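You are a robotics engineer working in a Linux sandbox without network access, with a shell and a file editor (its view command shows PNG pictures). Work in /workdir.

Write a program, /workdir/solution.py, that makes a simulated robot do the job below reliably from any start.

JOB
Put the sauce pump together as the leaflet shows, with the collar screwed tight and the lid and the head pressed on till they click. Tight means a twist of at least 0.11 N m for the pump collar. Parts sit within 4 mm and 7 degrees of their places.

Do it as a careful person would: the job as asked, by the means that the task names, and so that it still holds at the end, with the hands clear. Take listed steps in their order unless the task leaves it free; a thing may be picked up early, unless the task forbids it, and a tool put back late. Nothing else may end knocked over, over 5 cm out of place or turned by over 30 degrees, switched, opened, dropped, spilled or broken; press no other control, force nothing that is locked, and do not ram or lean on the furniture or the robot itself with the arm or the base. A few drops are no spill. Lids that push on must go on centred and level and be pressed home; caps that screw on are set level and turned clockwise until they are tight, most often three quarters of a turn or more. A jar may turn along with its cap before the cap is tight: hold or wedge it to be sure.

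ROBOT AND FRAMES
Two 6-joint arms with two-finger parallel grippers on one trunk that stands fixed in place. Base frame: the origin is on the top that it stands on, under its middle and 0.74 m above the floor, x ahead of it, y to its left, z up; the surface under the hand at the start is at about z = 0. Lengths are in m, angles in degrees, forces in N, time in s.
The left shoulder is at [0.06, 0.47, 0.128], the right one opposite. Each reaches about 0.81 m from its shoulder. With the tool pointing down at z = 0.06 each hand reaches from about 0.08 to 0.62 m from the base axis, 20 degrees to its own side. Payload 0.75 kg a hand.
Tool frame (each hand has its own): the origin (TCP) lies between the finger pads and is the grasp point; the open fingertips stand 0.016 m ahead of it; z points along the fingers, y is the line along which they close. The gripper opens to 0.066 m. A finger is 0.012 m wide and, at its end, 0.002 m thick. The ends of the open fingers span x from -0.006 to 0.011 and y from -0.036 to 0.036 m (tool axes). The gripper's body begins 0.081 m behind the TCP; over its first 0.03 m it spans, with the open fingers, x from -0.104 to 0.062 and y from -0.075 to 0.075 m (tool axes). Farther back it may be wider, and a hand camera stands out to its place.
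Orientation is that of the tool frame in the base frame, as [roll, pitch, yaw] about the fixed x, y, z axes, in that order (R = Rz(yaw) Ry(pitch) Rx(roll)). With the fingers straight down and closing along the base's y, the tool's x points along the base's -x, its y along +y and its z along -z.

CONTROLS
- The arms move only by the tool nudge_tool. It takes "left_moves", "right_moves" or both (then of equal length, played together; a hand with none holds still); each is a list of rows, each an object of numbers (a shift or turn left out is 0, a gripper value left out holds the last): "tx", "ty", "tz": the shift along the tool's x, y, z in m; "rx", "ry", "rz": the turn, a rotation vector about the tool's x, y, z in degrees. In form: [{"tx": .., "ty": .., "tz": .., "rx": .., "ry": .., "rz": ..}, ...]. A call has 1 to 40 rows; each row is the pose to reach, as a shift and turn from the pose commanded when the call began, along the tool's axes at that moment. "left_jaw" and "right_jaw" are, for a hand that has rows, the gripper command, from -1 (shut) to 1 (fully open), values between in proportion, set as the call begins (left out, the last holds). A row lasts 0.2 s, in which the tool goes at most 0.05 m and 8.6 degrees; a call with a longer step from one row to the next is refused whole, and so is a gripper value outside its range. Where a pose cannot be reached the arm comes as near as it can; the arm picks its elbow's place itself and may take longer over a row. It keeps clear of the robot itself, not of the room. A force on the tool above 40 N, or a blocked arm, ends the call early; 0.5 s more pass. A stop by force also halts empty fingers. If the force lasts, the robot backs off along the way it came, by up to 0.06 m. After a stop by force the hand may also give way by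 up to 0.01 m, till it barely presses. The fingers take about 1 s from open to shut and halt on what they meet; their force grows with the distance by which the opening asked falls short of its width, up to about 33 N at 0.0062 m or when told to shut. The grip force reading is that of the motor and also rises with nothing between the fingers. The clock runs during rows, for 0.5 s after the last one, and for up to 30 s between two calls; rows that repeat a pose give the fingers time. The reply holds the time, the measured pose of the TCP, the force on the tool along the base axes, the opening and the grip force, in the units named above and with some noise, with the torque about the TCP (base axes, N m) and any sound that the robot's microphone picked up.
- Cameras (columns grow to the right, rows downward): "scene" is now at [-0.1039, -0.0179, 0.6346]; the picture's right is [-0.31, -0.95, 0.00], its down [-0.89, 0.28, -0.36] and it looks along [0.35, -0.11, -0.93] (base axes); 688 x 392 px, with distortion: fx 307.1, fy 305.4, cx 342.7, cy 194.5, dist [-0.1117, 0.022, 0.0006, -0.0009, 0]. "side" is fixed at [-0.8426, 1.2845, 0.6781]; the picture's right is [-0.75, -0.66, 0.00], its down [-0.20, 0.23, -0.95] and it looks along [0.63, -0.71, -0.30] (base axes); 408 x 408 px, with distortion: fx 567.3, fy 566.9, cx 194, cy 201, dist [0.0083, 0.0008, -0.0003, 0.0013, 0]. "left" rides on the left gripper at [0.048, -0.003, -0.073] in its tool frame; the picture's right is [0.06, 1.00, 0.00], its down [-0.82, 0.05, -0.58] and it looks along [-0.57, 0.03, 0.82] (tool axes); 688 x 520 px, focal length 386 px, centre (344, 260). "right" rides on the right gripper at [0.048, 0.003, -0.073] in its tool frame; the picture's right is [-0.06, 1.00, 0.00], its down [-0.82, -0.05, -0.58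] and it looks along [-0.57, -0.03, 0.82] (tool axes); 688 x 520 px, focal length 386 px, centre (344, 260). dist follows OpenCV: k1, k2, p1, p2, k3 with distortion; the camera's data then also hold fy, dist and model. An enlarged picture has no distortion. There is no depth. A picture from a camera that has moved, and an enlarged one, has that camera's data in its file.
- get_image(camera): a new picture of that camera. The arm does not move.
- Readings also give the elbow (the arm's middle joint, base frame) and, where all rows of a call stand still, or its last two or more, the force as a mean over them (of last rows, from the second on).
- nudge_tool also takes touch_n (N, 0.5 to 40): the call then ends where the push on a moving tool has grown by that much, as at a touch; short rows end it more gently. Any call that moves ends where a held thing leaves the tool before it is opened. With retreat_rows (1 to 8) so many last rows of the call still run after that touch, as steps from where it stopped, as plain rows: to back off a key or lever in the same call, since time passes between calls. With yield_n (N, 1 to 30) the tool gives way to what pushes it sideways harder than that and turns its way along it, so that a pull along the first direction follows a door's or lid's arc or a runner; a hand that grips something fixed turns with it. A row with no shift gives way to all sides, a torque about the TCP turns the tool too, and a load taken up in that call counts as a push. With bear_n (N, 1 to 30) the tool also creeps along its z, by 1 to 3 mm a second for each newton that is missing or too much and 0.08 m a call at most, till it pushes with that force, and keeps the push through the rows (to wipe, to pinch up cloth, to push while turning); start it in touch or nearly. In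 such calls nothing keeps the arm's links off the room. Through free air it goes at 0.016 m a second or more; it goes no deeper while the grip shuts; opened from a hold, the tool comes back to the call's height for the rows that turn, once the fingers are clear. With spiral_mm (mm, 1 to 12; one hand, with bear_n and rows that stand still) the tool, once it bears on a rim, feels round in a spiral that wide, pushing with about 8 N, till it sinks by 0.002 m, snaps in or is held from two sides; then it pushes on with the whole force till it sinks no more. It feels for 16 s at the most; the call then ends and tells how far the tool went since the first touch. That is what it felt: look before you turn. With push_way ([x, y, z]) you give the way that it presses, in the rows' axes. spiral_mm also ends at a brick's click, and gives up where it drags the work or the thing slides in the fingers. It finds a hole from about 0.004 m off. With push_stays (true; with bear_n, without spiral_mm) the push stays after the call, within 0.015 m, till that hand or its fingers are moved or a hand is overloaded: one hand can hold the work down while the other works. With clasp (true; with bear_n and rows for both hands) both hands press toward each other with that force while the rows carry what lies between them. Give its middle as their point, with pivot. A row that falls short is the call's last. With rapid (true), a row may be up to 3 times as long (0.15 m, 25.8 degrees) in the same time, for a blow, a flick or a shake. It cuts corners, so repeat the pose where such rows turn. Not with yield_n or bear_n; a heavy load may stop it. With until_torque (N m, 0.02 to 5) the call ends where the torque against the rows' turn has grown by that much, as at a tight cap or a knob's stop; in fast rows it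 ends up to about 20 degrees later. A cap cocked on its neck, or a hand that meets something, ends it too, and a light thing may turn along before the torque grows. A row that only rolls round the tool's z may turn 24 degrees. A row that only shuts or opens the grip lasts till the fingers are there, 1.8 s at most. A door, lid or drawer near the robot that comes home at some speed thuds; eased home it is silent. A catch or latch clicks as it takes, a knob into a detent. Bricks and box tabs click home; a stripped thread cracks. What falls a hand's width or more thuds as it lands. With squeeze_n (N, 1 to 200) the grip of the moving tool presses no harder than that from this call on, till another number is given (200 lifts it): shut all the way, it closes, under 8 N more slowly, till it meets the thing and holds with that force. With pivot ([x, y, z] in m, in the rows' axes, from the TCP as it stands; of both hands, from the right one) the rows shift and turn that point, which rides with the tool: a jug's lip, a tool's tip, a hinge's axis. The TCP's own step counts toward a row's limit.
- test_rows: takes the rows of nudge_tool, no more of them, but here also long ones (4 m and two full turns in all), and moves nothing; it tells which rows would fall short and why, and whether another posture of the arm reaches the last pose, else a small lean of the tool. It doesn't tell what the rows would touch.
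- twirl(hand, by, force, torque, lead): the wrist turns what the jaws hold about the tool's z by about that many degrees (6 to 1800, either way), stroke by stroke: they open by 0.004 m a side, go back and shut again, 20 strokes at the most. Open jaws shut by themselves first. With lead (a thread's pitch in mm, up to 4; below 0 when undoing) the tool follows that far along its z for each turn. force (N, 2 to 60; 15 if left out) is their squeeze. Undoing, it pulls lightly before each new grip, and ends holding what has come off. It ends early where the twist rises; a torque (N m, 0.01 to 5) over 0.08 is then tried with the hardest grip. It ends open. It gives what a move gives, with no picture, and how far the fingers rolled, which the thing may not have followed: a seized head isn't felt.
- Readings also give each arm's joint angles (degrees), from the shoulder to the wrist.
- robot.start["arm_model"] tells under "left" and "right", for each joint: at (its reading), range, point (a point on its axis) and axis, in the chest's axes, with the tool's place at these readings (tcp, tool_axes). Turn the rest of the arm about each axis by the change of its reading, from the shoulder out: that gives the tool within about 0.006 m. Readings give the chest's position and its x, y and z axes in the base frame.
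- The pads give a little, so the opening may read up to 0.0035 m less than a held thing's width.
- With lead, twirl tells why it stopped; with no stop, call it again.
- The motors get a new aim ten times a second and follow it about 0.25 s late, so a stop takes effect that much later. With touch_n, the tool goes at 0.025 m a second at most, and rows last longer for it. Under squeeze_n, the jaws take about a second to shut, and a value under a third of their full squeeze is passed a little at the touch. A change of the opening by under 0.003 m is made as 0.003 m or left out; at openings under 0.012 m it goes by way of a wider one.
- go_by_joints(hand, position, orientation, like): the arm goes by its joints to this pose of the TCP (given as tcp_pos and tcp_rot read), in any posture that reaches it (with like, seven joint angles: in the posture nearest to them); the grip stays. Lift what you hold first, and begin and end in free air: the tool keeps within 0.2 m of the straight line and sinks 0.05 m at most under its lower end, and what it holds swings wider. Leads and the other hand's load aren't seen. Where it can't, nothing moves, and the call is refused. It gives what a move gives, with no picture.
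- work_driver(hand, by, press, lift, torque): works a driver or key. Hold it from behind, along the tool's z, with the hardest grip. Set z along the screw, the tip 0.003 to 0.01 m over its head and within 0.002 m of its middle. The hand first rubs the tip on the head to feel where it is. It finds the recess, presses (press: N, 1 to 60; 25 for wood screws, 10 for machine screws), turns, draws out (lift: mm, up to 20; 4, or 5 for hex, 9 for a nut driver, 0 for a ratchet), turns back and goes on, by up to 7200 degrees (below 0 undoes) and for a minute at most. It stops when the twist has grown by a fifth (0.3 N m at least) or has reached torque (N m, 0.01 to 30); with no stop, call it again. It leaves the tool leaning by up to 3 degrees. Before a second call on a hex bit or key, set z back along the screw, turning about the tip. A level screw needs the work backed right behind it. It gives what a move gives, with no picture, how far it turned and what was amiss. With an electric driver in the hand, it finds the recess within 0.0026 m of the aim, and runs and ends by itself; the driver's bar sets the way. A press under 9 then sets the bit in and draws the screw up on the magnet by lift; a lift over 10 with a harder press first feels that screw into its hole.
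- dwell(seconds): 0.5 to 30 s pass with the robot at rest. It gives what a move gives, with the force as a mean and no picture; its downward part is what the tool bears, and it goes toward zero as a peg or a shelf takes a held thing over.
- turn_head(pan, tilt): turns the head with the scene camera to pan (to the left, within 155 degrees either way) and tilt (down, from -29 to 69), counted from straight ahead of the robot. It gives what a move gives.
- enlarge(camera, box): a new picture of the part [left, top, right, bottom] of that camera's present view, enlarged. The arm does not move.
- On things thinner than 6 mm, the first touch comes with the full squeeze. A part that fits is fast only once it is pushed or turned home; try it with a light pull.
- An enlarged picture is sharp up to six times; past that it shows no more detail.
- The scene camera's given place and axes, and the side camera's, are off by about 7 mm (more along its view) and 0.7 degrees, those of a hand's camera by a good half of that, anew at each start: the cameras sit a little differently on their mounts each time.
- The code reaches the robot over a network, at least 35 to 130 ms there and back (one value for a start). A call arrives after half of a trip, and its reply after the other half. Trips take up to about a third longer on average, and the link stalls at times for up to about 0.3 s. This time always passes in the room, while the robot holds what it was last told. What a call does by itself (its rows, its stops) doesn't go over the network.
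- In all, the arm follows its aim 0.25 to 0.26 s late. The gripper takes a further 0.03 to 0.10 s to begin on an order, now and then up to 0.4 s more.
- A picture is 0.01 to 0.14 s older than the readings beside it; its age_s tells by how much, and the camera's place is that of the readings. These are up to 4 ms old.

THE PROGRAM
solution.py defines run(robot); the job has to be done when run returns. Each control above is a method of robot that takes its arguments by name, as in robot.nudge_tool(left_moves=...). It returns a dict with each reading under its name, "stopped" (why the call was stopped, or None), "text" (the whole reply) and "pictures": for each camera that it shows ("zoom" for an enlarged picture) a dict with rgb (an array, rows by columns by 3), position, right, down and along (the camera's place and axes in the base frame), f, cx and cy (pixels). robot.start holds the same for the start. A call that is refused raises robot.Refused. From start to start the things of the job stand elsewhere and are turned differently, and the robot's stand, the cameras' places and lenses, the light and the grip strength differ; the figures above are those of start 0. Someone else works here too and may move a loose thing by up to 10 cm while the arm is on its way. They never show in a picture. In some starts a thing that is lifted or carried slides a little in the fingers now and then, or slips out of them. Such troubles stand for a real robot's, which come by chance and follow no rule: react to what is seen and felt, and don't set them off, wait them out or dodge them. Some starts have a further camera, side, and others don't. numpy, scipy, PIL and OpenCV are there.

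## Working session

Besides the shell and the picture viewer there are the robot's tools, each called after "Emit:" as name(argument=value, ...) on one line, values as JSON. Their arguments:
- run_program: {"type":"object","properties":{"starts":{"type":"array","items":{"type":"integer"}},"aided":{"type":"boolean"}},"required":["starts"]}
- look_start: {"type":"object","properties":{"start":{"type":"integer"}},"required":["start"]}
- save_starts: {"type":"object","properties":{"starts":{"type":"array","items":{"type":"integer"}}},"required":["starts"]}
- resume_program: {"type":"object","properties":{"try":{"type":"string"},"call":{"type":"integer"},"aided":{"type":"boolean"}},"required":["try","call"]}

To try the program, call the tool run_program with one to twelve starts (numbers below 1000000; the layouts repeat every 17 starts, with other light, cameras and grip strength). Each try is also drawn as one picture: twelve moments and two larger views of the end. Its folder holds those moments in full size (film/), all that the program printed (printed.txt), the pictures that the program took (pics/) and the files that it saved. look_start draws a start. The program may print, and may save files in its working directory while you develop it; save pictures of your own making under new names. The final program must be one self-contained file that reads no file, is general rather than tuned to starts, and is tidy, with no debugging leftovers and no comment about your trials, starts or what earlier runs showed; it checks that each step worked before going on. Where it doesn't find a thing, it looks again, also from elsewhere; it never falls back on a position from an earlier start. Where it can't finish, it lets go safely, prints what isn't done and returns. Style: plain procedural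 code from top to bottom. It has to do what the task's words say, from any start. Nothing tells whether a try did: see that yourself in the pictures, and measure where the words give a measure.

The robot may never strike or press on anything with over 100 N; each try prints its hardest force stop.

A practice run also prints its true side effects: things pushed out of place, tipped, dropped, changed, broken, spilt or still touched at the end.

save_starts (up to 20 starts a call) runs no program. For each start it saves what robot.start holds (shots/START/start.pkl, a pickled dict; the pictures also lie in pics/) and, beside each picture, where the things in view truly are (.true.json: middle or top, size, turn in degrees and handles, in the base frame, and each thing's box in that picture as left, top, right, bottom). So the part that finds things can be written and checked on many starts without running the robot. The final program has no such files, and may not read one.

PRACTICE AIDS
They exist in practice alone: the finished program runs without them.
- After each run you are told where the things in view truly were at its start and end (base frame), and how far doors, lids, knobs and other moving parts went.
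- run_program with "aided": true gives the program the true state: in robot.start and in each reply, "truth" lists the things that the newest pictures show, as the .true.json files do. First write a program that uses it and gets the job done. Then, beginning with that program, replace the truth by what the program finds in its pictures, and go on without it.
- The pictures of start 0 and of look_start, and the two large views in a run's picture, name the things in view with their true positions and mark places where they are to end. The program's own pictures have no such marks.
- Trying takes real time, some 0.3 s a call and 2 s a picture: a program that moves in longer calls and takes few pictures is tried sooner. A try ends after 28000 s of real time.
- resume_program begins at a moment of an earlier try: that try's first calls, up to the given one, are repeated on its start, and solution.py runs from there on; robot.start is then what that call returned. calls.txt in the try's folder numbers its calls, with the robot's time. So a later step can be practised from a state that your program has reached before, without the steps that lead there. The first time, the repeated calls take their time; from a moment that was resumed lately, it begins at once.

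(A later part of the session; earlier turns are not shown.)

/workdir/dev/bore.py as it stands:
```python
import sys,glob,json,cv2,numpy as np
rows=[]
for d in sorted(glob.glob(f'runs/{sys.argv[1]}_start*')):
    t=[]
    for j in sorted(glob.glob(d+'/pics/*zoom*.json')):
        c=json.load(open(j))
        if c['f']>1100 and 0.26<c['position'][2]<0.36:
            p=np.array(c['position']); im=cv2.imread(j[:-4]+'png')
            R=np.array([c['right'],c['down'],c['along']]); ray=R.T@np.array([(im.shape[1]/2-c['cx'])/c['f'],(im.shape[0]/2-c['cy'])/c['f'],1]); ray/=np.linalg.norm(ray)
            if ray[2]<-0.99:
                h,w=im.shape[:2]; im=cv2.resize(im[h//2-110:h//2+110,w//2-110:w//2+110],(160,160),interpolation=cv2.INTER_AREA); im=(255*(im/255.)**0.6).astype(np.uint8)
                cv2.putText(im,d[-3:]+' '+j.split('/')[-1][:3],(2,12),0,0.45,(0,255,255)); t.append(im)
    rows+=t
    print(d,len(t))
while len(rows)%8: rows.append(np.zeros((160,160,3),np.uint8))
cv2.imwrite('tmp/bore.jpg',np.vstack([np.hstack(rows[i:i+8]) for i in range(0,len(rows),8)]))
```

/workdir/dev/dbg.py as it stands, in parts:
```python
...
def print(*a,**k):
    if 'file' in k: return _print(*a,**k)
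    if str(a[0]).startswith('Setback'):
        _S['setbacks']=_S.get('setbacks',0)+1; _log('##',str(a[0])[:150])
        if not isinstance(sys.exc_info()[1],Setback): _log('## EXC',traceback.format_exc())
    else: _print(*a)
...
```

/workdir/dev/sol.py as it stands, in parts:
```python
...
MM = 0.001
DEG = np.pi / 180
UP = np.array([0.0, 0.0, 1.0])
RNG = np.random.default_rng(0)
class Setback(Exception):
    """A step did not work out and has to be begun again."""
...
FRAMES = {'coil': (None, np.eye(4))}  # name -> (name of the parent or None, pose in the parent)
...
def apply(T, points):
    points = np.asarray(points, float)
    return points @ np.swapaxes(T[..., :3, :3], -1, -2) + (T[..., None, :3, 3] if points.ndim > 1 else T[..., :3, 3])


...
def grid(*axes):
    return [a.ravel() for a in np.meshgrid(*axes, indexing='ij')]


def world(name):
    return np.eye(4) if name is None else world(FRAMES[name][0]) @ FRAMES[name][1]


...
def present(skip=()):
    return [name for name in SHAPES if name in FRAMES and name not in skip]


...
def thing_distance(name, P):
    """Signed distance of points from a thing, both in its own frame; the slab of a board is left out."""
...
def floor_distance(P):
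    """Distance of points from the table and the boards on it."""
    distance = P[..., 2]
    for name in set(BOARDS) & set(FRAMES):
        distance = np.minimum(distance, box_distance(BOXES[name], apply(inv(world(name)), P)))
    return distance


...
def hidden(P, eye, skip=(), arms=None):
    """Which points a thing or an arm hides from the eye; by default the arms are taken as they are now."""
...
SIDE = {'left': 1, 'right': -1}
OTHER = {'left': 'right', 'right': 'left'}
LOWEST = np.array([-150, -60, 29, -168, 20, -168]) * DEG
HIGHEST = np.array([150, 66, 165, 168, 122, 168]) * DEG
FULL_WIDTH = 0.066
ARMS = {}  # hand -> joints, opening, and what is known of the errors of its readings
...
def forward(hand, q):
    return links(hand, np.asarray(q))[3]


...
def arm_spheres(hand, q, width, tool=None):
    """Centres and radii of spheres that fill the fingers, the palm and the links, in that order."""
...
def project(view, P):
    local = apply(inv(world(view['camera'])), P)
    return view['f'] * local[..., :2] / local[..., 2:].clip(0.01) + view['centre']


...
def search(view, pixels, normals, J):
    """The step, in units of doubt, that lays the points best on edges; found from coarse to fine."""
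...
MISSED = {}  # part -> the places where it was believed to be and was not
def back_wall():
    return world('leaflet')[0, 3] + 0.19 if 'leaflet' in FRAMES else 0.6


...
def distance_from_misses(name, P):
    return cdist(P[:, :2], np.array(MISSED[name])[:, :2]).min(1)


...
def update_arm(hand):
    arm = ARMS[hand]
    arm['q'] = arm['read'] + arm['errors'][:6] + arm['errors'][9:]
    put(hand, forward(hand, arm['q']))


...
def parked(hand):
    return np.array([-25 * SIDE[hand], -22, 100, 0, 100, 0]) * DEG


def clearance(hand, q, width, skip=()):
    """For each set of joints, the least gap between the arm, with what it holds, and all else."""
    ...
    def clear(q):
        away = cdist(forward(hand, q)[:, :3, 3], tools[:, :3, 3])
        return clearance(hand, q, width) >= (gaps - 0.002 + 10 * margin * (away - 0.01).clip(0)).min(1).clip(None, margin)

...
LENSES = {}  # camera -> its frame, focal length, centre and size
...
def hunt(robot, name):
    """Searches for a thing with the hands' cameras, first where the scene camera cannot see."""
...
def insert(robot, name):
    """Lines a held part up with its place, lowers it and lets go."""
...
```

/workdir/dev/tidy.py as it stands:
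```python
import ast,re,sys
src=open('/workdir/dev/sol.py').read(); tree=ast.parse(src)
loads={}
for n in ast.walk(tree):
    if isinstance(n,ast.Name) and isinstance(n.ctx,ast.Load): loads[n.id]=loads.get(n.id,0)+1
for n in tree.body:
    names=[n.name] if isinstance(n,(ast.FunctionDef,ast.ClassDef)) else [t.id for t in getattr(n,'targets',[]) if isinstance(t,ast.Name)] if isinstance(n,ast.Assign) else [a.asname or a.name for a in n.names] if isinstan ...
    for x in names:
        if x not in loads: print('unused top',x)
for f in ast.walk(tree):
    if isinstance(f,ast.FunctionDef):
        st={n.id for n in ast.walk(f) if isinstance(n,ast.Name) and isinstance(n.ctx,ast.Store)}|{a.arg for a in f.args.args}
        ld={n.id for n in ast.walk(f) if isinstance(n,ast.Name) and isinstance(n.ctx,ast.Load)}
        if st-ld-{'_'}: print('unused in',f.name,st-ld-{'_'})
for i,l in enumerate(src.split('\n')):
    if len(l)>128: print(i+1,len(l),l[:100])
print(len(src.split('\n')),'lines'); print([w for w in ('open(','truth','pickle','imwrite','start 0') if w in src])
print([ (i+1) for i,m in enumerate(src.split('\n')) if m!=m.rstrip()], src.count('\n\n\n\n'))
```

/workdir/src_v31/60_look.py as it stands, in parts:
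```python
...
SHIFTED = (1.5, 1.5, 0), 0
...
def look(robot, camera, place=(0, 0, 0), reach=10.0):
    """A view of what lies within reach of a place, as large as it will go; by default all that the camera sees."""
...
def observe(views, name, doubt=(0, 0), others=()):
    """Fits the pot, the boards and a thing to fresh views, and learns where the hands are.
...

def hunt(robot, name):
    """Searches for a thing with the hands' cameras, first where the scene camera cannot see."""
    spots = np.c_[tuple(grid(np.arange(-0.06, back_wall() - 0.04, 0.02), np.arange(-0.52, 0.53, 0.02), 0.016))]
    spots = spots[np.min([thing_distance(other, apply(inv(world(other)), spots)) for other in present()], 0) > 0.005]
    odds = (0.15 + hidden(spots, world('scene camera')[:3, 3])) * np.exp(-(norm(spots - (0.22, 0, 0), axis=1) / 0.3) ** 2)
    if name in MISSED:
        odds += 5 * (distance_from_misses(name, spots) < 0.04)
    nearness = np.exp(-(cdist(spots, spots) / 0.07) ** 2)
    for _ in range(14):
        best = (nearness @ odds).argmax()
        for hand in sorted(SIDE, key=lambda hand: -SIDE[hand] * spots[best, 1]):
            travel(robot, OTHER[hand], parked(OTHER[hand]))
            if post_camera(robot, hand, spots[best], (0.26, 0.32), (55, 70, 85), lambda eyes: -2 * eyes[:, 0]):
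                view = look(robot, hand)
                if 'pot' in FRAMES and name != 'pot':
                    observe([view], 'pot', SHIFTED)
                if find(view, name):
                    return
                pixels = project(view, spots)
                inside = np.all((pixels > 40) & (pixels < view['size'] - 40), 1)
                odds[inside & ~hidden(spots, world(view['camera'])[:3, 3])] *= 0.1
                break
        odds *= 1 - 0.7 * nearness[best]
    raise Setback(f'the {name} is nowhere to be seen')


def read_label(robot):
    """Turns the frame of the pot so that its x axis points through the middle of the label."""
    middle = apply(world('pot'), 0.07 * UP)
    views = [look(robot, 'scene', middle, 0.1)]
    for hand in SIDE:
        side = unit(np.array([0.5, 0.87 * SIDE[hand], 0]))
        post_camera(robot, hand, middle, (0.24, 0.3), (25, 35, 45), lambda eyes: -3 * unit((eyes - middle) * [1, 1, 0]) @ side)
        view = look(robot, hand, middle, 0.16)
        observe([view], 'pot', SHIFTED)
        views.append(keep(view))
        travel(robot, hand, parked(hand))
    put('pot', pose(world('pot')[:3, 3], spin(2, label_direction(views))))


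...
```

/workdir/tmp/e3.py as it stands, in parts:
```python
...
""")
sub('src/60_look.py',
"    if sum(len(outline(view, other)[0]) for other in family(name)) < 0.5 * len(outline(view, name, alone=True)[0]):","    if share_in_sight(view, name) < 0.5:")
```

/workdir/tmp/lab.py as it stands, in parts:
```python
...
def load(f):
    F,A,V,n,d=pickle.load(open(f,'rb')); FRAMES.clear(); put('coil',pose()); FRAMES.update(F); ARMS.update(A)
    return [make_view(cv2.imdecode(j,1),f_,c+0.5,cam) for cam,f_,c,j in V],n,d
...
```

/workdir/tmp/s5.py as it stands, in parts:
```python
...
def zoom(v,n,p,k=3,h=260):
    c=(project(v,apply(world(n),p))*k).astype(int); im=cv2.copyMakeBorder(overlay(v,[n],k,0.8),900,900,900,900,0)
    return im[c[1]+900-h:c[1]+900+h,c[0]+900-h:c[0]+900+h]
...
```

Emit:
run_program(starts=[408,409,410,411,412,413,414,415,416,417,418,419], aided=false)

```text
start 408: the program ran to its end; ended at 1045 s after 610 calls; force stops 0; side effects: none; picture: runs/032_start408/film.png
truly, at the start (base frame, m): sauce pot middle [0.213, -0.044, 0.059], turned -116.0 degrees; pump barrel middle [0.28, -0.217, 0.073], turned -38.0 degrees; pump spring middle [0.083, -0.262, 0.01], turned -89.0 degrees; pump plunger middle [0.19, -0.27, 0.058], turned -90.0 degrees; pot lid middle [0.354, 0.262, 0.025], turned 166.0 degrees; pump collar middle [0.214, 0.135, 0.026], turned -112.0 degrees; pump head middle [0.081, 0.163, 0.016], turned -26.0 degrees; label feeder middle [0.226, 0.64, 0.038], turned -90.0 degrees; sauce pump cap board middle [0.255, 0.17, 0.009], turned -90.0 degrees; sauce pump works board middle [0.24, -0.23, 0.017], turned -90.0 degrees
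truly, at the end (base frame, m): sauce pot middle [0.213, -0.044, 0.059], turned -116.0 degrees; pump barrel middle [0.213, -0.044, 0.094], turned -9.0 degrees; pump spring middle [0.213, -0.045, 0.089], turned -143.0 degrees; pump plunger middle [0.213, -0.044, 0.176], turned 59.0 degrees; pot lid middle [0.213, -0.044, 0.124], turned -15.0 degrees; pump collar middle [0.213, -0.044, 0.148], turned -34.0 degrees; pump head middle [0.191, -0.034, 0.227], turned -115.0 degrees; sauce pump works board middle [0.239, -0.231, 0.017], turned -90.0 degrees; sauce pump cap board middle [0.255, 0.17, 0.009], turned -90.0 degrees; label feeder middle [0.226, 0.64, 0.038], turned -90.0 degrees; sauce pump leaflet middle [0.503, -0.043, 0.133], turned -89.0 degrees
Setback: the ball is nowhere to be seen
Setback: the spring is not where it was
The sauce pump is put together.

start 409: the program ran to its end; ended at 843 s after 503 calls; force stops 0; side effects: none; picture: runs/032_start409/film.png
truly, at the start (base frame, m): sauce pot middle [0.205, -0.033, 0.059], turned 126.0 degrees; pump barrel middle [0.33, -0.182, 0.073], turned 55.0 degrees; valve ball middle [0.238, -0.274, 0.015], turned 43.0 degrees; pump spring middle [0.273, -0.284, 0.046], turned -174.0 degrees; pump plunger middle [0.196, -0.282, 0.058], turned -81.0 degrees; pot lid middle [0.316, 0.193, 0.028], turned 73.0 degrees; pump collar middle [0.133, 0.21, 0.026], turned 162.0 degrees; pump head middle [0.147, 0.126, 0.024], turned -111.0 degrees; sauce pump leaflet middle [0.504, 0.02, 0.133], turned -91.0 degrees; sauce pump cap board middle [0.255, 0.17, 0.009], turned -90.0 degrees; sauce pump works board middle [0.239, -0.235, 0.017], turned -81.0 degrees
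truly, at the end (base frame, m): sauce pot middle [0.205, -0.033, 0.059], turned 126.0 degrees; pump barrel middle [0.205, -0.034, 0.094], turned 81.0 degrees; pump spring middle [0.206, -0.034, 0.089], turned 78.0 degrees; pump plunger middle [0.206, -0.033, 0.176], turned 72.0 degrees; pot lid middle [0.205, -0.033, 0.124], turned -79.0 degrees; pump collar middle [0.205, -0.033, 0.148], turned -125.0 degrees; pump head middle [0.227, -0.019, 0.228], turned 127.0 degrees; sauce pump works board middle [0.238, -0.235, 0.017], turned -81.0 degrees; sauce pump cap board middle [0.255, 0.17, 0.009], turned -90.0 degrees; label feeder middle [0.226, 0.64, 0.038], turned -90.0 degrees
The sauce pump is put together.

start 410: the program ran to its end; ended at 841 s after 506 calls; force stops 0; side effects: none; picture: runs/032_start410/film.png
truly, at the start (base frame, m): sauce pot middle [0.183, -0.05, 0.059], turned -68.0 degrees; pump barrel middle [0.209, -0.176, 0.073], turned 159.0 degrees; valve ball middle [0.342, -0.293, 0.015], turned 113.0 degrees; pump spring middle [0.213, -0.348, 0.01], turned -178.0 degrees; pump plunger middle [0.19, -0.27, 0.058], turned -90.0 degrees; pot lid middle [0.298, 0.118, 0.028], turned 106.0 degrees; pump collar middle [0.163, 0.265, 0.023], turned 131.0 degrees; pump head middle [0.087, 0.176, 0.013], turned -131.0 degrees; sauce pump leaflet middle [0.502, -0.021, 0.133], turned -91.0 degrees; sauce pump cap board middle [0.255, 0.17, 0.009], turned -90.0 degrees; sauce pump works board middle [0.24, -0.23, 0.017], turned -90.0 degrees
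truly, at the end (base frame, m): sauce pot middle [0.183, -0.05, 0.059], turned -69.0 degrees; pump barrel middle [0.183, -0.049, 0.094], turned 174.0 degrees; pump spring middle [0.183, -0.05, 0.089], turned 23.0 degrees; pump plunger middle [0.183, -0.049, 0.176], turned 148.0 degrees; pot lid middle [0.183, -0.05, 0.124], turned -120.0 degrees; pump collar middle [0.183, -0.05, 0.148], turned -60.0 degrees; pump head middle [0.16, -0.058, 0.227], turned -70.0 degrees; sauce pump works board middle [0.24, -0.23, 0.017], turned -90.0 degrees; sauce pump cap board middle [0.255, 0.17, 0.009], turned -90.0 degrees; label feeder middle [0.226, 0.64, 0.038], turned -90.0 degrees
The sauce pump is put together.

start 411: the program ran to its end; ended at 991 s after 615 calls; force stops 0; side effects: none; picture: runs/032_start411/film.png
truly, at the start (base frame, m): sauce pot middle [0.202, -0.04, 0.059], turned -59.0 degrees; pump barrel middle [0.323, -0.07, 0.016], turned 179.0 degrees; valve ball middle [0.258, -0.201, 0.015], turned 40.0 degrees; pump spring middle [0.081, -0.273, 0.01], turned -90.0 degrees; pump plunger middle [0.19, -0.27, 0.058], turned -90.0 degrees; pot lid middle [0.321, 0.186, 0.028], turned -84.0 degrees; pump collar middle [0.22, 0.189, 0.026], turned -95.0 degrees; pump head middle [0.146, 0.326, 0.016], turned 78.0 degrees; sauce pump leaflet middle [0.501, 0.032, 0.133], turned -93.0 degrees; sauce pump cap board middle [0.255, 0.17, 0.009], turned -90.0 degrees; sauce pump works board middle [0.24, -0.23, 0.017], turned -90.0 degrees
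truly, at the end (base frame, m): sauce pot middle [0.203, -0.04, 0.059], turned -60.0 degrees; pump barrel middle [0.203, -0.04, 0.094], turned -117.0 degrees; valve ball middle [0.203, -0.04, 0.04], turned 80.0 degrees; pump spring middle [0.203, -0.04, 0.088], turned 77.0 degrees; pump plunger middle [0.203, -0.04, 0.176], turned 145.0 degrees; pot lid middle [0.203, -0.04, 0.124], turned 107.0 degrees; pump collar middle [0.203, -0.04, 0.147], turned -95.0 degrees; pump head middle [0.181, -0.051, 0.227], turned -62.0 degrees; sauce pump works board middle [0.24, -0.23, 0.017], turned -90.0 degrees; sauce pump cap board middle [0.255, 0.17, 0.009], turned -90.0 degrees; label feeder middle [0.226, 0.64, 0.038], turned -90.0 degrees
Setback: the head does not sit in its place
The sauce pump is put together.

start 412: the program ran to its end; ended at 877 s after 531 calls; force stops 0; side effects: none; picture: runs/032_start412/film.png
truly, at the start (base frame, m): sauce pot middle [0.262, -0.002, 0.059], turned 104.0 degrees; pump barrel middle [0.275, -0.115, 0.032], turned 25.0 degrees; valve ball middle [0.172, -0.319, 0.015], turned 6.0 degrees; pump spring middle [0.369, -0.119, 0.01], turned 153.0 degrees; pump plunger middle [0.203, -0.303, 0.058], turned -85.0 degrees; pot lid middle [0.315, 0.17, 0.028], turned -90.0 degrees; pump collar middle [0.117, 0.206, 0.023], turned 130.0 degrees; pump head middle [0.185, 0.128, 0.024], turned -90.0 degrees; sauce pump works board middle [0.249, -0.258, 0.017], turned -85.0 degrees; sauce pump leaflet middle [0.501, -0.107, 0.133], turned -92.0 degrees; sauce pump cap board middle [0.255, 0.17, 0.009], turned -90.0 degrees
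truly, at the end (base frame, m): sauce pot middle [0.262, -0.002, 0.059], turned 104.0 degrees; pump barrel middle [0.263, -0.002, 0.094], turned -45.0 degrees; pump spring middle [0.264, -0.002, 0.089], turned -141.0 degrees; pump plunger middle [0.263, -0.002, 0.176], turned 147.0 degrees; pot lid middle [0.262, -0.002, 0.124], turned -105.0 degrees; pump collar middle [0.262, -0.002, 0.148], turned 172.0 degrees; pump head middle [0.287, 0.004, 0.229], turned 104.0 degrees; sauce pump works board middle [0.249, -0.259, 0.017], turned -85.0 degrees; sauce pump cap board middle [0.255, 0.17, 0.009], turned -90.0 degrees; label feeder middle [0.226, 0.64, 0.038], turned -90.0 degrees; sauce pump leaflet middle [0.501, -0.107, 0.133], turned -92.0 degrees
Setback: the right arm was stopped: stopped in row 10 (right hand): the held thing left the tool; the commanded pose is now the measured one
The sauce pump is put together.

start 413: the program ran to its end; ended at 870 s after 531 calls; force stops 0; side effects: none; picture: runs/032_start413/film.png
truly, at the start (base frame, m): sauce pot middle [0.236, -0.03, 0.059], turned 33.0 degrees; pump barrel middle [0.374, -0.257, 0.073], turned -113.0 degrees; valve ball middle [0.23, -0.23, 0.015], turned -23.0 degrees; pump spring middle [0.2, -0.177, 0.046], turned 49.0 degrees; pump plunger middle [0.24, -0.27, 0.058], turned -90.0 degrees; pot lid middle [0.378, 0.196, 0.028], turned -175.0 degrees; pump collar middle [0.206, 0.21, 0.026], turned -117.0 degrees; pump head middle [0.236, 0.128, 0.024], turned -90.0 degrees; sauce pump cap board middle [0.305, 0.17, 0.009], turned -90.0 degrees; sauce pump works board middle [0.29, -0.23, 0.017], turned -90.0 degrees; sauce pump leaflet middle [0.547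, -0.164, 0.133], turned -83.0 degrees
truly, at the end (base frame, m): sauce pot middle [0.236, -0.03, 0.059], turned 33.0 degrees; pump barrel middle [0.236, -0.03, 0.094], turned -71.0 degrees; pump spring middle [0.236, -0.029, 0.089], turned -169.0 degrees; pump plunger middle [0.236, -0.03, 0.176], turned 75.0 degrees; pot lid middle [0.236, -0.03, 0.124], turned 18.0 degrees; pump collar middle [0.236, -0.03, 0.148], turned -43.0 degrees; pump head middle [0.25, -0.051, 0.226], turned 33.0 degrees; sauce pump works board middle [0.29, -0.23, 0.017], turned -90.0 degrees; sauce pump cap board middle [0.305, 0.17, 0.009], turned -90.0 degrees; label feeder middle [0.276, 0.64, 0.038], turned -90.0 degrees; sauce pump leaflet middle [0.547, -0.164, 0.133], turned -83.0 degrees
The sauce pump is put together.

start 414: the program ran to its end; ended at 954 s after 601 calls; force stops 0; side effects: none; picture: runs/032_start414/film.png
truly, at the start (base frame, m): sauce pot middle [0.219, -0.021, 0.059], turned -135.0 degrees; pump barrel middle [0.352, -0.196, 0.073], turned -164.0 degrees; pump spring middle [0.24, -0.316, 0.046], turned -35.0 degrees; pump plunger middle [0.204, -0.297, 0.058], turned -97.0 degrees; pot lid middle [0.293, 0.164, 0.028], turned -34.0 degrees; pump collar middle [0.161, 0.258, 0.024], turned 22.0 degrees; pump head middle [0.125, 0.143, 0.024], turned -108.0 degrees; sauce pump works board middle [0.259, -0.263, 0.017], turned -97.0 degrees; label feeder middle [0.226, 0.64, 0.038], turned -90.0 degrees; sauce pump leaflet middle [0.502, -0.03, 0.133], turned -90.0 degrees; sauce pump cap board middle [0.255, 0.17, 0.009], turned -90.0 degrees
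truly, at the end (base frame, m): sauce pot middle [0.219, -0.021, 0.059], turned -135.0 degrees; pump barrel middle [0.219, -0.02, 0.094], turned -125.0 degrees; pump spring middle [0.219, -0.02, 0.089], turned -172.0 degrees; pump plunger middle [0.219, -0.02, 0.176], turned 73.0 degrees; pot lid middle [0.219, -0.021, 0.124], turned -64.0 degrees; pump collar middle [0.219, -0.021, 0.148], turned 93.0 degrees; pump head middle [0.202, -0.003, 0.228], turned -136.0 degrees; sauce pump works board middle [0.259, -0.263, 0.017], turned -97.0 degrees; sauce pump cap board middle [0.255, 0.17, 0.009], turned -90.0 degrees; label feeder middle [0.226, 0.64, 0.038], turned -90.0 degrees
Setback: the right arm was stopped: stopped in row 6 (right hand): the held thing left the tool; the commanded pose is now the measured one
Setback: the spring is not where it was
Setback: the right arm was stopped: stopped in row 7 (right hand): the held thing left the tool; the commanded pose is now the measured one
Setback: the collar is not where it was
The sauce pump is put together.

start 415: the program ran to its end; ended at 874 s after 535 calls; force stops 0; side effects: none; picture: runs/032_start415/film.png
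truly, at the start (base frame, m): sauce pot middle [0.157, -0.035, 0.059], turned -39.0 degrees; pump barrel middle [0.246, -0.385, 0.016], turned 2.0 degrees; pump spring middle [-0.014, -0.137, 0.01], turned -107.0 degrees; pump plunger middle [0.09, -0.27, 0.058], turned -90.0 degrees; pot lid middle [0.197, 0.249, 0.028], turned 92.0 degrees; pump collar middle [0.037, 0.249, 0.023], turned -170.0 degrees; pump head middle [0.083, 0.12, 0.024], turned -164.0 degrees; sauce pump works board middle [0.14, -0.23, 0.017], turned -90.0 degrees; sauce pump leaflet middle [0.401, -0.036, 0.133], turned -90.0 degrees; label feeder middle [0.126, 0.64, 0.038], turned -90.0 degrees
truly, at the end (base frame, m): sauce pot middle [0.157, -0.036, 0.059], turned -39.0 degrees; pump barrel middle [0.157, -0.036, 0.094], turned 173.0 degrees; pump spring middle [0.158, -0.036, 0.089], turned 23.0 degrees; pump plunger middle [0.157, -0.036, 0.176], turned 117.0 degrees; pot lid middle [0.157, -0.036, 0.124], turned 76.0 degrees; pump collar middle [0.157, -0.036, 0.148], turned -117.0 degrees; pump head middle [0.142, -0.055, 0.228], turned -39.0 degrees; sauce pump works board middle [0.14, -0.23, 0.017], turned -90.0 degrees; sauce pump cap board middle [0.155, 0.17, 0.009], turned -90.0 degrees; label feeder middle [0.126, 0.64, 0.038], turned -90.0 degrees; sauce pump leaflet middle [0.401, -0.036, 0.133], turned -90.0 degrees
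The sauce pump is put together.

start 416: the program ran to its end; ended at 881 s after 534 calls; force stops 0; side effects: none; picture: runs/032_start416/film.png
truly, at the start (base frame, m): sauce pot middle [0.166, -0.043, 0.059], turned -171.0 degrees; pump barrel middle [0.318, -0.284, 0.073], turned -44.0 degrees; valve ball middle [0.233, -0.163, 0.015], turned 172.0 degrees; pump spring middle [0.295, -0.104, 0.01], turned -174.0 degrees; pump plunger middle [0.173, -0.26, 0.058], turned -94.0 degrees; pot lid middle [0.285, 0.228, 0.028], turned 10.0 degrees; pump collar middle [0.153, 0.258, 0.023], turned -44.0 degrees; pump head middle [0.128, 0.162, 0.024], turned -69.0 degrees; sauce pump leaflet middle [0.503, -0.015, 0.133], turned -89.0 degrees; sauce pump cap board middle [0.251, 0.156, 0.009], turned -95.0 degrees; sauce pump works board middle [0.226, -0.223, 0.017], turned -94.0 degrees
truly, at the end (base frame, m): sauce pot middle [0.166, -0.043, 0.059], turned -171.0 degrees; pump barrel middle [0.167, -0.044, 0.094], turned -1.0 degrees; valve ball middle [0.168, -0.044, 0.041], turned 171.0 degrees; pump spring middle [0.166, -0.044, 0.089], turned -8.0 degrees; pump plunger middle [0.165, -0.043, 0.176], turned 135.0 degrees; pot lid middle [0.166, -0.043, 0.124], turned -145.0 degrees; pump collar middle [0.166, -0.043, 0.148], turned 153.0 degrees; pump head middle [0.161, -0.017, 0.226], turned -173.0 degrees; sauce pump works board middle [0.226, -0.223, 0.017], turned -94.0 degrees; sauce pump cap board middle [0.251, 0.156, 0.009], turned -95.0 degrees; label feeder middle [0.226, 0.64, 0.038], turned -90.0 degrees
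The sauce pump is put together.

start 417: the program ran to its end; ended at 882 s after 545 calls; force stops 0; side effects: none; picture: runs/032_start417/film.png
truly, at the start (base frame, m): sauce pot middle [0.184, -0.05, 0.059], turned 75.0 degrees; pump barrel middle [0.371, -0.384, 0.016], turned 20.0 degrees; valve ball middle [0.09, -0.221, 0.007], turned 25.0 degrees; pump spring middle [0.152, -0.174, 0.046], turned -57.0 degrees; pump plunger middle [0.19, -0.27, 0.058], turned -90.0 degrees; pot lid middle [0.315, 0.17, 0.028], turned -90.0 degrees; pump collar middle [0.137, 0.207, 0.026], turned -62.0 degrees; pump head middle [0.126, 0.116, 0.024], turned -79.0 degrees; label feeder middle [0.226, 0.64, 0.038], turned -90.0 degrees; sauce pump works board middle [0.24, -0.23, 0.017], turned -90.0 degrees; sauce pump cap board middle [0.255, 0.17, 0.009], turned -90.0 degrees; sauce pump leaflet middle [0.497, -0.049, 0.133], turned -90.0 degrees
truly, at the end (base frame, m): sauce pot middle [0.184, -0.05, 0.059], turned 75.0 degrees; pump barrel middle [0.183, -0.049, 0.094], turned 124.0 degrees; pump spring middle [0.184, -0.049, 0.089], turned -39.0 degrees; pump plunger middle [0.184, -0.049, 0.176], turned 42.0 degrees; pot lid middle [0.184, -0.05, 0.124], turned 89.0 degrees; pump collar middle [0.184, -0.05, 0.148], turned -40.0 degrees; pump head middle [0.208, -0.056, 0.227], turned 74.0 degrees; sauce pump works board middle [0.239, -0.231, 0.017], turned -90.0 degrees; sauce pump cap board middle [0.255, 0.17, 0.009], turned -90.0 degrees; label feeder middle [0.226, 0.64, 0.038], turned -90.0 degrees; sauce pump leaflet middle [0.497, -0.049, 0.133], turned -90.0 degrees
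Setback: the fingers did not close on the ball
The sauce pump is put together.

start 418: the program ran to its end; ended at 876 s after 553 calls; force stops 0; side effects: none; picture: runs/032_start418/film.png
truly, at the start (base frame, m): sauce pot middle [0.227, -0.056, 0.059], turned -15.0 degrees; pump barrel middle [0.313, -0.304, 0.073], turned 114.0 degrees; valve ball middle [0.253, -0.276, 0.015], turned -21.0 degrees; pump spring middle [0.153, -0.232, 0.046], turned 146.0 degrees; pump plunger middle [0.179, -0.286, 0.058], turned -92.0 degrees; pot lid middle [0.311, 0.203, 0.028], turned 12.0 degrees; pump collar middle [0.354, 0.079, 0.024], turned -19.0 degrees; pump head middle [0.265, 0.038, 0.016], turned -59.0 degrees; sauce pump works board middle [0.23, -0.248, 0.017], turned -92.0 degrees; label feeder middle [0.226, 0.64, 0.038], turned -90.0 degrees; sauce pump cap board middle [0.255, 0.17, 0.009], turned -90.0 degrees
truly, at the end (base frame, m): sauce pot middle [0.227, -0.056, 0.059], turned -15.0 degrees; pump barrel middle [0.226, -0.056, 0.094], turned 141.0 degrees; pump spring middle [0.226, -0.056, 0.089], turned -87.0 degrees; pump plunger middle [0.226, -0.056, 0.176], turned 135.0 degrees; pot lid middle [0.227, -0.056, 0.124], turned 145.0 degrees; pump collar middle [0.227, -0.056, 0.148], turned -107.0 degrees; pump head middle [0.221, -0.08, 0.227], turned -14.0 degrees; sauce pump works board middle [0.23, -0.248, 0.017], turned -92.0 degrees; sauce pump cap board middle [0.255, 0.17, 0.009], turned -90.0 degrees; label feeder middle [0.226, 0.64, 0.038], turned -90.0 degrees; sauce pump leaflet middle [0.495, -0.03, 0.133], turned -90.0 degrees
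The sauce pump is put together.

start 419: the program ran to its end; ended at 854 s after 528 calls; force stops 0; side effects: none; picture: runs/032_start419/film.png
truly, at the start (base frame, m): sauce pot middle [0.259, -0.03, 0.059], turned 170.0 degrees; pump barrel middle [0.325, -0.204, 0.073], turned 106.0 degrees; valve ball middle [0.123, -0.2, 0.015], turned 38.0 degrees; pump spring middle [0.182, -0.114, 0.01], turned 26.0 degrees; pump plunger middle [0.194, -0.273, 0.058], turned -79.0 degrees; pot lid middle [0.303, 0.246, 0.028], turned 110.0 degrees; pump collar middle [0.173, 0.246, 0.026], turned 85.0 degrees; pump head middle [0.06, 0.155, 0.016], turned -8.0 degrees; sauce pump leaflet middle [0.503, 0.005, 0.133], turned -89.0 degrees; sauce pump works board middle [0.235, -0.225, 0.017], turned -79.0 degrees; sauce pump cap board middle [0.255, 0.17, 0.009], turned -90.0 degrees
truly, at the end (base frame, m): sauce pot middle [0.259, -0.03, 0.059], turned 170.0 degrees; pump barrel middle [0.26, -0.03, 0.094], turned 148.0 degrees; valve ball middle [0.26, -0.03, 0.041], turned 39.0 degrees; pump spring middle [0.26, -0.031, 0.089], turned -142.0 degrees; pump plunger middle [0.259, -0.03, 0.176], turned 145.0 degrees; pot lid middle [0.259, -0.03, 0.124], turned -54.0 degrees; pump collar middle [0.259, -0.03, 0.148], turned -76.0 degrees; pump head middle [0.264, -0.006, 0.227], turned 169.0 degrees; sauce pump works board middle [0.236, -0.225, 0.017], turned -79.0 degrees; sauce pump cap board middle [0.255, 0.17, 0.009], turned -90.0 degrees; label feeder middle [0.226, 0.64, 0.038], turned -90.0 degrees
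The sauce pump is put together.
```

```bash
cd /workdir; python3 dev/bore.py 032 | tr '\n' ' '; grep -h "find ball" runs/030_start204/log.txt runs/031_start221/log.txt | cut -c1-120; cat > dev/hand.py <<'E'
import cv2,numpy as np,glob,json,sys
d=f'/workdir/runs/{sys.argv[1]}/pics/'; a,b=int(sys.argv[2]),int(sys.argv[3]); W=int(sys.argv[4]) if len(sys.argv)>4 else 4
t=[]
for j in sorted(glob.glob(d+'*zoom.json')):
    n=int(j.split('/')[-1][:3]); c=json.load(open(j))
    if a<=n<=b and c['position'][2]<0.55:
        im=cv2.imread(j[:-4]+'png'); im=cv2.resize(im,(1720//W,1300//W),interpolation=cv2.INTER_AREA); im=(255*(im/255.)**0.7).astype(np.uint8); cv2.putText(im,str(n),(4,14),0,0.5,(0,255,255)); t.append(im)
print(len(t)); t=t[:W*W]
while len(t)%W: t.append(0*t[0])
cv2.imwrite('/workdir/tmp/cat.jpg',np.vstack([np.hstack(t[i:i+W]) for i in range(0,len(t),W)]))
E
python3 - <<'E'
import glob,json
for j in sorted(glob.glob('/workdir/runs/032_start408/pics/*zoom.json')):
    n=int(j.split('/')[-1][:3]); c=json.load(open(j))
    if 150<n<270 and c['position'][2]<0.55: print(n,int(c['f']),[round(x,2) for x in c['position']],end='; ')
E
```

```text
runs/032_start408 2 runs/032_start409 2 runs/032_start410 2 runs/032_start411 2 runs/032_start412 2 runs/032_start413 2 runs/032_start414 2 runs/032_start415 2 runs/032_start416 2 runs/032_start417 2 runs/032_start418 2 runs/032_start419 2    6/  21 c15   find ball False 0.10 true [0.237, -0.319, 0.007] 0
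  24/  46 c30    find ball False 0.09 true [0.237, -0.319, 0.007] 0
  95/ 163 c80    find ball False 0.04 true [0.237, -0.319, 0.007] 0
 181/ 328 c148    find ball False 0.05 true [0.237, -0.319, 0.007] 0
 188/ 336 c150    find ball False 0.15 true [0.237, -0.319, 0.007] 0
 198/ 347 c153    find ball False 0.05 true [0.237, -0.319, 0.007] 0
 205/ 356 c156    find ball False 0.11 true [0.237, -0.319, 0.007] 0
 214/ 367 c159    find ball False 0.02 true [0.237, -0.319, 0.007] 0
 225/ 380 c162    find ball False 0.13 true [0.237, -0.319, 0.007] 0
 229/ 385 c164    find ball True 0.67 [ 240.3 -323.3    6.5] lean 0 true [0.237, -0.319, 0.007] 0
   6/  26 c15   find ball False 0.06
  25/  60 c30    find ball False 0.07 true [0.237, -0.319, 0.007] 0
 107/ 221 c87    find ball False 0.04 true [0.237, -0.319, 0.007] 0
 192/ 419 c152    find ball False 0.04 true [0.237, -0.319, 0.007] 0
 198/ 427 c154    find ball False 0.11 true [0.237, -0.319, 0.007] 0
 208/ 441 c158    find ball True 0.42 [ 229.1 -328.6    5.8] lean 0 true [0.237, -0.319, 0.007] 0
152 721 [0.23, 0.15, 0.29]; 155 536 [0.2, -0.1, 0.33]; 157 721 [0.23, 0.15, 0.29]; 159 504 [0.19, -0.11, 0.31]; 161 721 [0.23, 0.15, 0.29]; 164 459 [0.19, -0.11, 0.29]; 166 721 [0.23, 0.15, 0.29]; 168 419 [0.19, -0.11, 0.27]; 170 721 [0.23, 0.15, 0.29]; 173 385 [0.19, -0.11, 0.24]; 175 721 [0.23, 0.15, 0.29]; 182 719 [0.23, 0.15, 0.29]; 183 629 [0.2, -0.2, 0.26]; 197 385 [0.4, -0.2, 0.27]; 201 385 [0.48, 0.29, 0.27]; 205 385 [0.5, -0.32, 0.22]; 208 385 [0.27, 0.17, 0.28]; 212 385 [0.34, 0.23, 0.23]; 216 385 [0.29, -0.31, 0.23]; 219 385 [0.1, -0.15, 0.27]; 233 385 [0.4, -0.2, 0.26]; 237 385 [0.48, 0.29, 0.27]; 239 385 [0.2, -0.31, 0.14]; 241 385 [0.24, -0.28, 0.13]; 247 385 [0.24, -0.28, 0.09]; 254 385 [0.18, -0.1, 0.25]; 256 887 [0.23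, 0.15, 0.3]; 260 385 [0.18, -0.1, 0.24]; 262 876 [0.23, 0.15, 0.3]; 265 385 [0.18, -0.1, 0.24]; 267 879 [0.23, 0.15, 0.3]; 
```

View /workdir/tmp/bore.jpg

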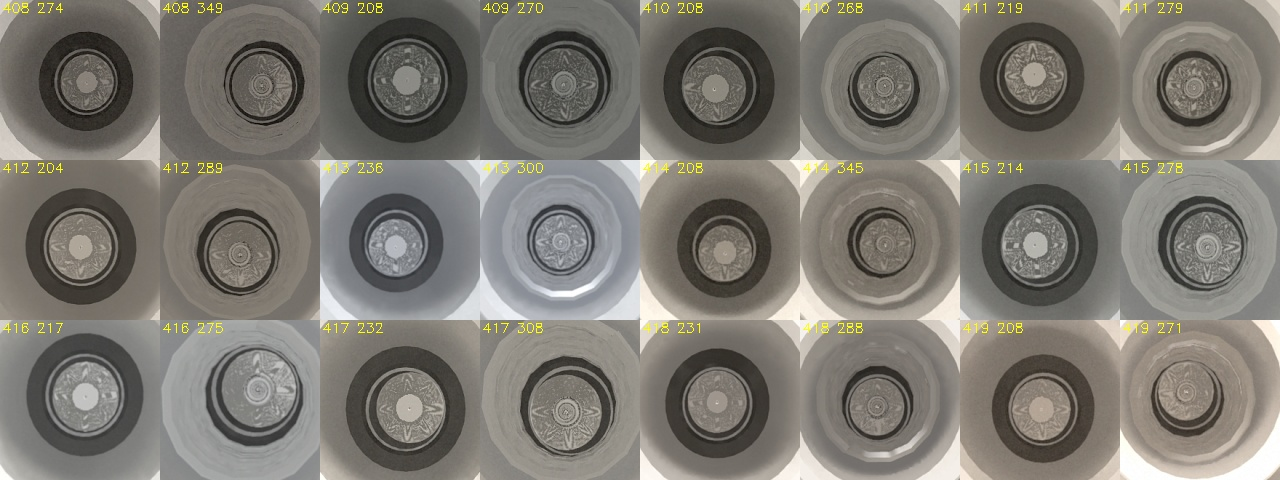

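```bash
cd /workdir; python3 dev/hand.py 032_start408 195 240 4
```

```text
10
```

View /workdir/tmp/cat.jpg

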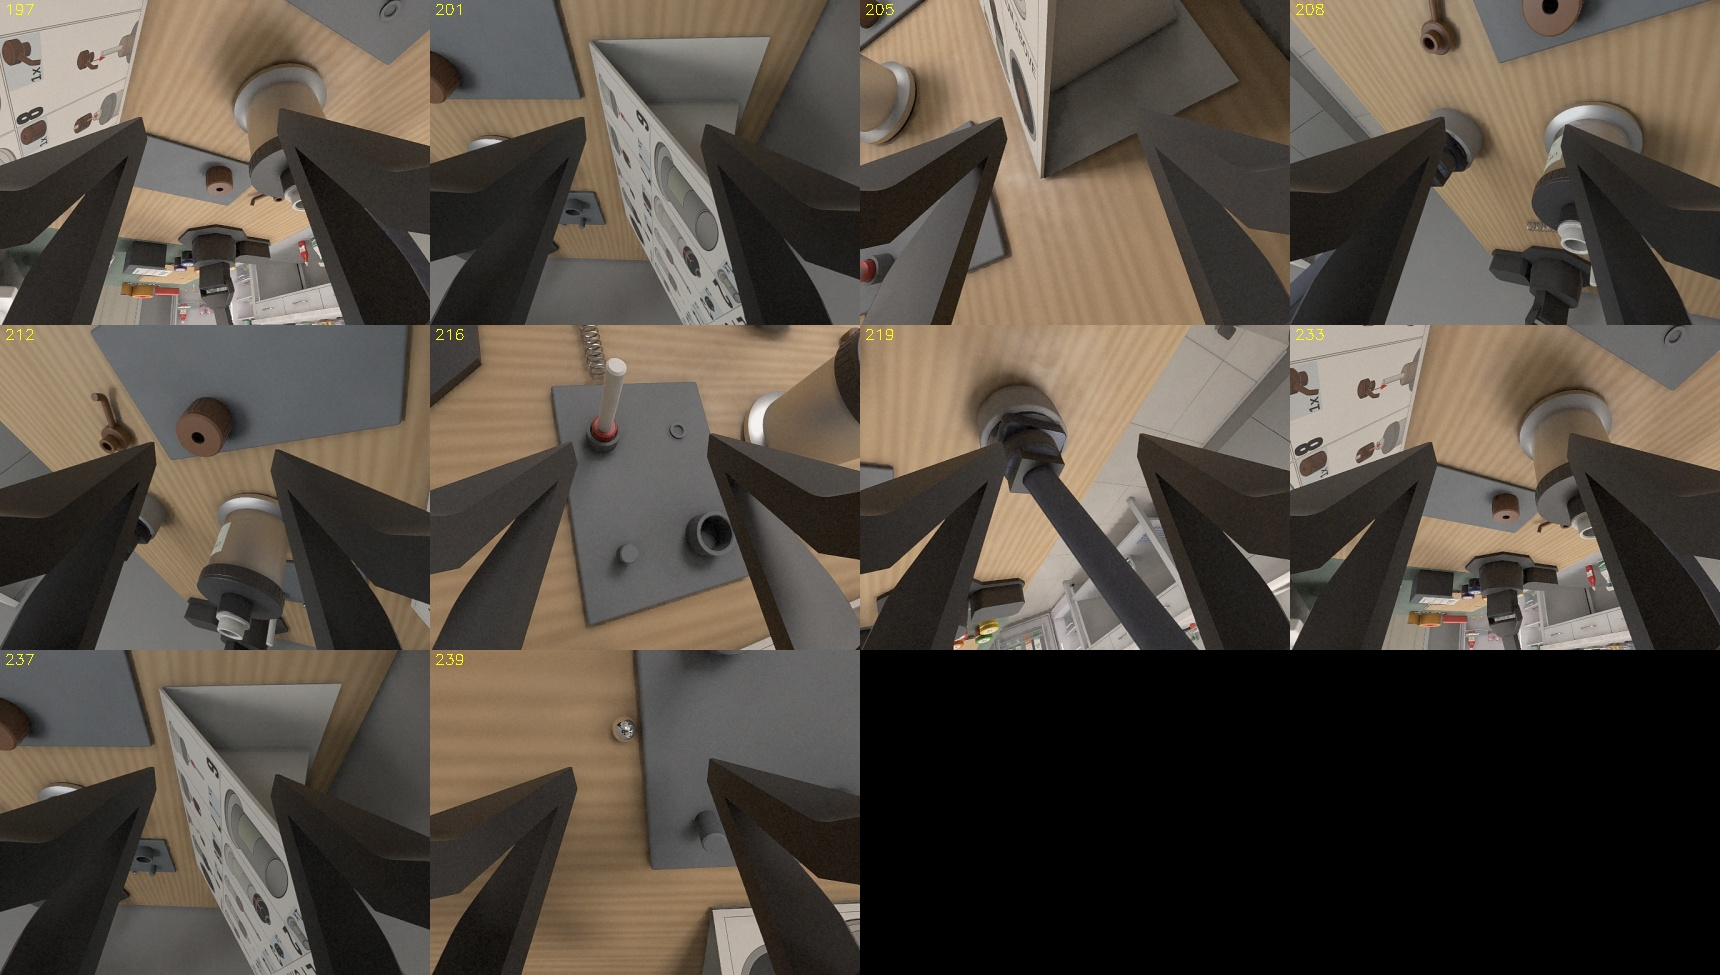

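```bash
cd /workdir; cat > tmp/huntsim.py <<'E'
import sys,glob,pickle,copy,re,time; sys.path.insert(0,'/workdir/dev')
import numpy as np, importlib
import sol as S
from sol import *
def state(run,part='ball'):
    log=open(f'/workdir/runs/{run}/log.txt').read(); c=int(re.search(r'c(\d+) +install '+part,log)[1])
    F,A,L,C=pickle.load(open(f'/workdir/runs/{run}/s{c:04d}.pkl','rb'))
    FRAMES.clear(); FRAMES.update(F); ARMS.update(A); LENSES.update(L); FRAMES.pop(part,None); MISSED.clear()
    for h in SIDE: travel(None,h,parked(h))
def travel(robot,hand,q):
    a=ARMS[hand]; a['read']=q-a['errors'][:6]-a['errors'][9:]; update_arm(hand)
S.travel=travel; S.look=lambda robot,cam,*a: dict(LENSES[cam]); S.observe=lambda *a:None
def sees(view,P):
    px=project(view,P); eye=world(view['camera'])[:3,3]; ok=np.all((px>25)&(px<view['size']-25),1)&(norm(P-eye,axis=1)<0.48)
    for d in ((0,0,0),(5,0,0),(-5,0,0),(0,5,0),(0,-5,0)): ok&=~hidden(P+np.array(d)*MM+0.003*UP,eye)
    return ok
def trial(run):
    state(run); rng=np.random.default_rng(1); x=world('leaflet')[0,3]
    P=np.c_[rng.uniform(0,x-0.02,6000),rng.uniform(-0.42,0.42,6000),np.full(6000,0.0065)]
    P[floor_distance(P)<0.003,2]+=0.008
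    P=P[np.min([thing_distance(o,apply(inv(world(o)),P)) for o in present()],0)>0.012]
    eye=world('scene camera')[:3,3]; hid=hidden(P+0.003*UP,eye)
    P=np.vstack([[0.2403,-0.3233,0.0065],P[hid],P[~hid][:300]]); kind=np.r_[0,np.ones(hid.sum()),np.full(300,2)]
    first=np.full(len(P),99); n=[0]
    def find(view,name):
        n[0]+=1; first[sees(view,P)&(first==99)]=n[0]; return False
    S.find=find; t=time.time(); ends=[]
    for k in range(3):
        try: S.hunt(None,'ball')
        except Setback: ends.append(n[0])
        for h in SIDE: travel(None,h,parked(h))
    f=lambda k,m:(first[kind==k]<=m).mean()
    print(run,'looks',ends,'ball0',first[0],'hidden<=3/6/1st/all %.2f %.2f %.2f %.2f'%(f(1,3),f(1,6),f(1,ends[0]),f(1,98)),'open %.2f %.2f %.2f %.2f'%(f(2,3),f(2,6),f(2,ends[0]),f(2,98)),'%.0fs'%(time.time()-t))
if __name__=='__main__':
    for r in sys.argv[1:] or ['030_start204','031_start221','027_start170','031_start245','031_start220','031_start218']: trial(r)
E
python3 tmp/huntsim.py
```

```text
030_start204 looks [7, 14, 21] ball0 6 hidden<=3/6/1st/all 0.84 0.97 0.97 0.97 open 0.26 0.52 0.62 0.62 14s
031_start221 looks [9, 18, 27] ball0 99 hidden<=3/6/1st/all 0.88 0.88 0.88 0.88 open 0.24 0.47 0.57 0.57 10s
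027_start170 looks [8, 16, 24] ball0 99 hidden<=3/6/1st/all 0.87 0.87 0.87 0.87 open 0.26 0.46 0.53 0.53 13s
031_start245 looks [5, 10, 15] ball0 99 hidden<=3/6/1st/all 0.76 0.90 0.90 0.90 open 0.34 0.54 0.54 0.54 27s
031_start220 looks [7, 14, 21] ball0 99 hidden<=3/6/1st/all 0.83 0.83 0.85 0.85 open 0.32 0.45 0.54 0.54 6s
031_start218 looks [7, 14, 21] ball0 6 hidden<=3/6/1st/all 0.79 0.93 0.97 0.97 open 0.33 0.54 0.73 0.73 15s
```

```bash
cd /workdir; python3 - <<'E'
import sys; sys.path.insert(0,'dev')
from ed import sub, between
import inspect; print(inspect.getsource(between))
s=open('src/60_look.py').read()
a=s.index('def hunt(robot, name):'); b=s.index('def read_label(robot):')
new='''def lookouts(hand, spots, lowest):
    """Random postures in which a hand looks down from above a height, each with the spots that it shows well."""
    q = RNG.uniform(np.maximum(LOWEST + 5 * DEG, -1.6), np.minimum(HIGHEST - 5 * DEG, [1.6, 2, 3, 1, 2, 1.6]), (20000, 6))
    tools = forward(hand, q)
    over_table = (tools[:, 0, 3] > 0) & (np.abs(tools[:, 1, 3]) < 0.45)
    q = q[over_table & (np.abs(tools[:, 2, 3] - lowest - 0.04) < 0.04) & (tools[:, 2, 2] < -0.6)][:400]
    posts = []
    for joints in q[clearance(hand, q, FULL_WIDTH) > 0.035][:150]:
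        camera = forward(hand, joints) @ FRAMES[hand + ' camera'][1]
        local = apply(inv(camera), spots)
        shown = (norm(local, axis=1) < 0.42) & np.all(np.abs(local[:, :2]) < local[:, 2:] * [0.75, 0.55], 1)
        centres, radii = arm_spheres(hand, joints, ARMS[hand]['width'])
        shown[shown] = ~hidden(spots[shown], camera[:3, 3], (), [(centres, radii + 3 * MM)])
        posts.append((hand, joints, shown))
    return posts


def hunt(robot, name):
    """Searches for a thing with the hands' cameras, each time from where it is likeliest to show."""
    spots = np.c_[tuple(grid(np.arange(-0.06, back_wall() - 0.04, 0.015), np.arange(-0.52, 0.53, 0.015), 0.016))]
    spots = spots[np.min([thing_distance(other, apply(inv(world(other)), spots)) for other in present()], 0) > 0.005]
    odds = 0.03 + hidden(spots, world('scene camera')[:3, 3], ('leaflet',))
    odds *= np.exp(-(norm(spots - (0.22, 0, 0), axis=1) / 0.4) ** 2)
    if name in MISSED:
        odds += 2 * (distance_from_misses(name, spots) < 0.04)
    posts = [post for hand in SIDE for post in lookouts(hand, spots, 0.26 if name == 'pot' else 0.16)]
    for _ in range(14):
        hand, joints, shown = posts.pop(np.argmax([odds @ post[2] for post in posts]))
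        travel(robot, OTHER[hand], parked(OTHER[hand]))
        travel(robot, hand, joints)
        view = look(robot, hand)
        if name != 'pot':
            observe([view], 'pot', SHIFTED)
        if find(view, name):
            return
        odds[shown] *= 0.15
    raise Setback(f'the {name} is nowhere to be seen')


'''
open('src/60_look.py','w').write(s[:a]+new+s[b:])
E
python3 build.py; python3 dev/tidy.py; python3 tmp/huntsim.py
```

```text
def between(p,a,b,new):
    p='/workdir/'+p; s=open(p).read(); i=s.index(a); j=s.index(b,i) if b else len(s)
    open(p,'w').write(s[:i]+new+s[j:])

unused top run
1967 lines
[]
[] 0
030_start204 looks [14, 28, 42] ball0 4 hidden<=3/6/1st/all 0.84 0.97 0.97 0.97 open 0.47 0.90 0.98 1.00 2s
031_start221 looks [14, 28, 42] ball0 5 hidden<=3/6/1st/all 0.88 1.00 1.00 1.00 open 0.47 0.77 0.99 0.99 2s
027_start170 looks [14, 28, 42] ball0 3 hidden<=3/6/1st/all 0.99 0.99 1.00 1.00 open 0.56 0.80 1.00 1.00 2s
031_start245 looks [14, 28, 42] ball0 2 hidden<=3/6/1st/all 0.93 0.97 0.97 0.97 open 0.79 0.93 1.00 1.00 2s
031_start220 looks [14, 28, 42] ball0 2 hidden<=3/6/1st/all 0.93 0.96 0.96 0.98 open 0.49 0.77 1.00 1.00 3s
031_start218 looks [14, 28, 42] ball0 1 hidden<=3/6/1st/all 0.96 0.97 0.97 0.98 open 0.55 0.84 0.97 1.00 3s
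```

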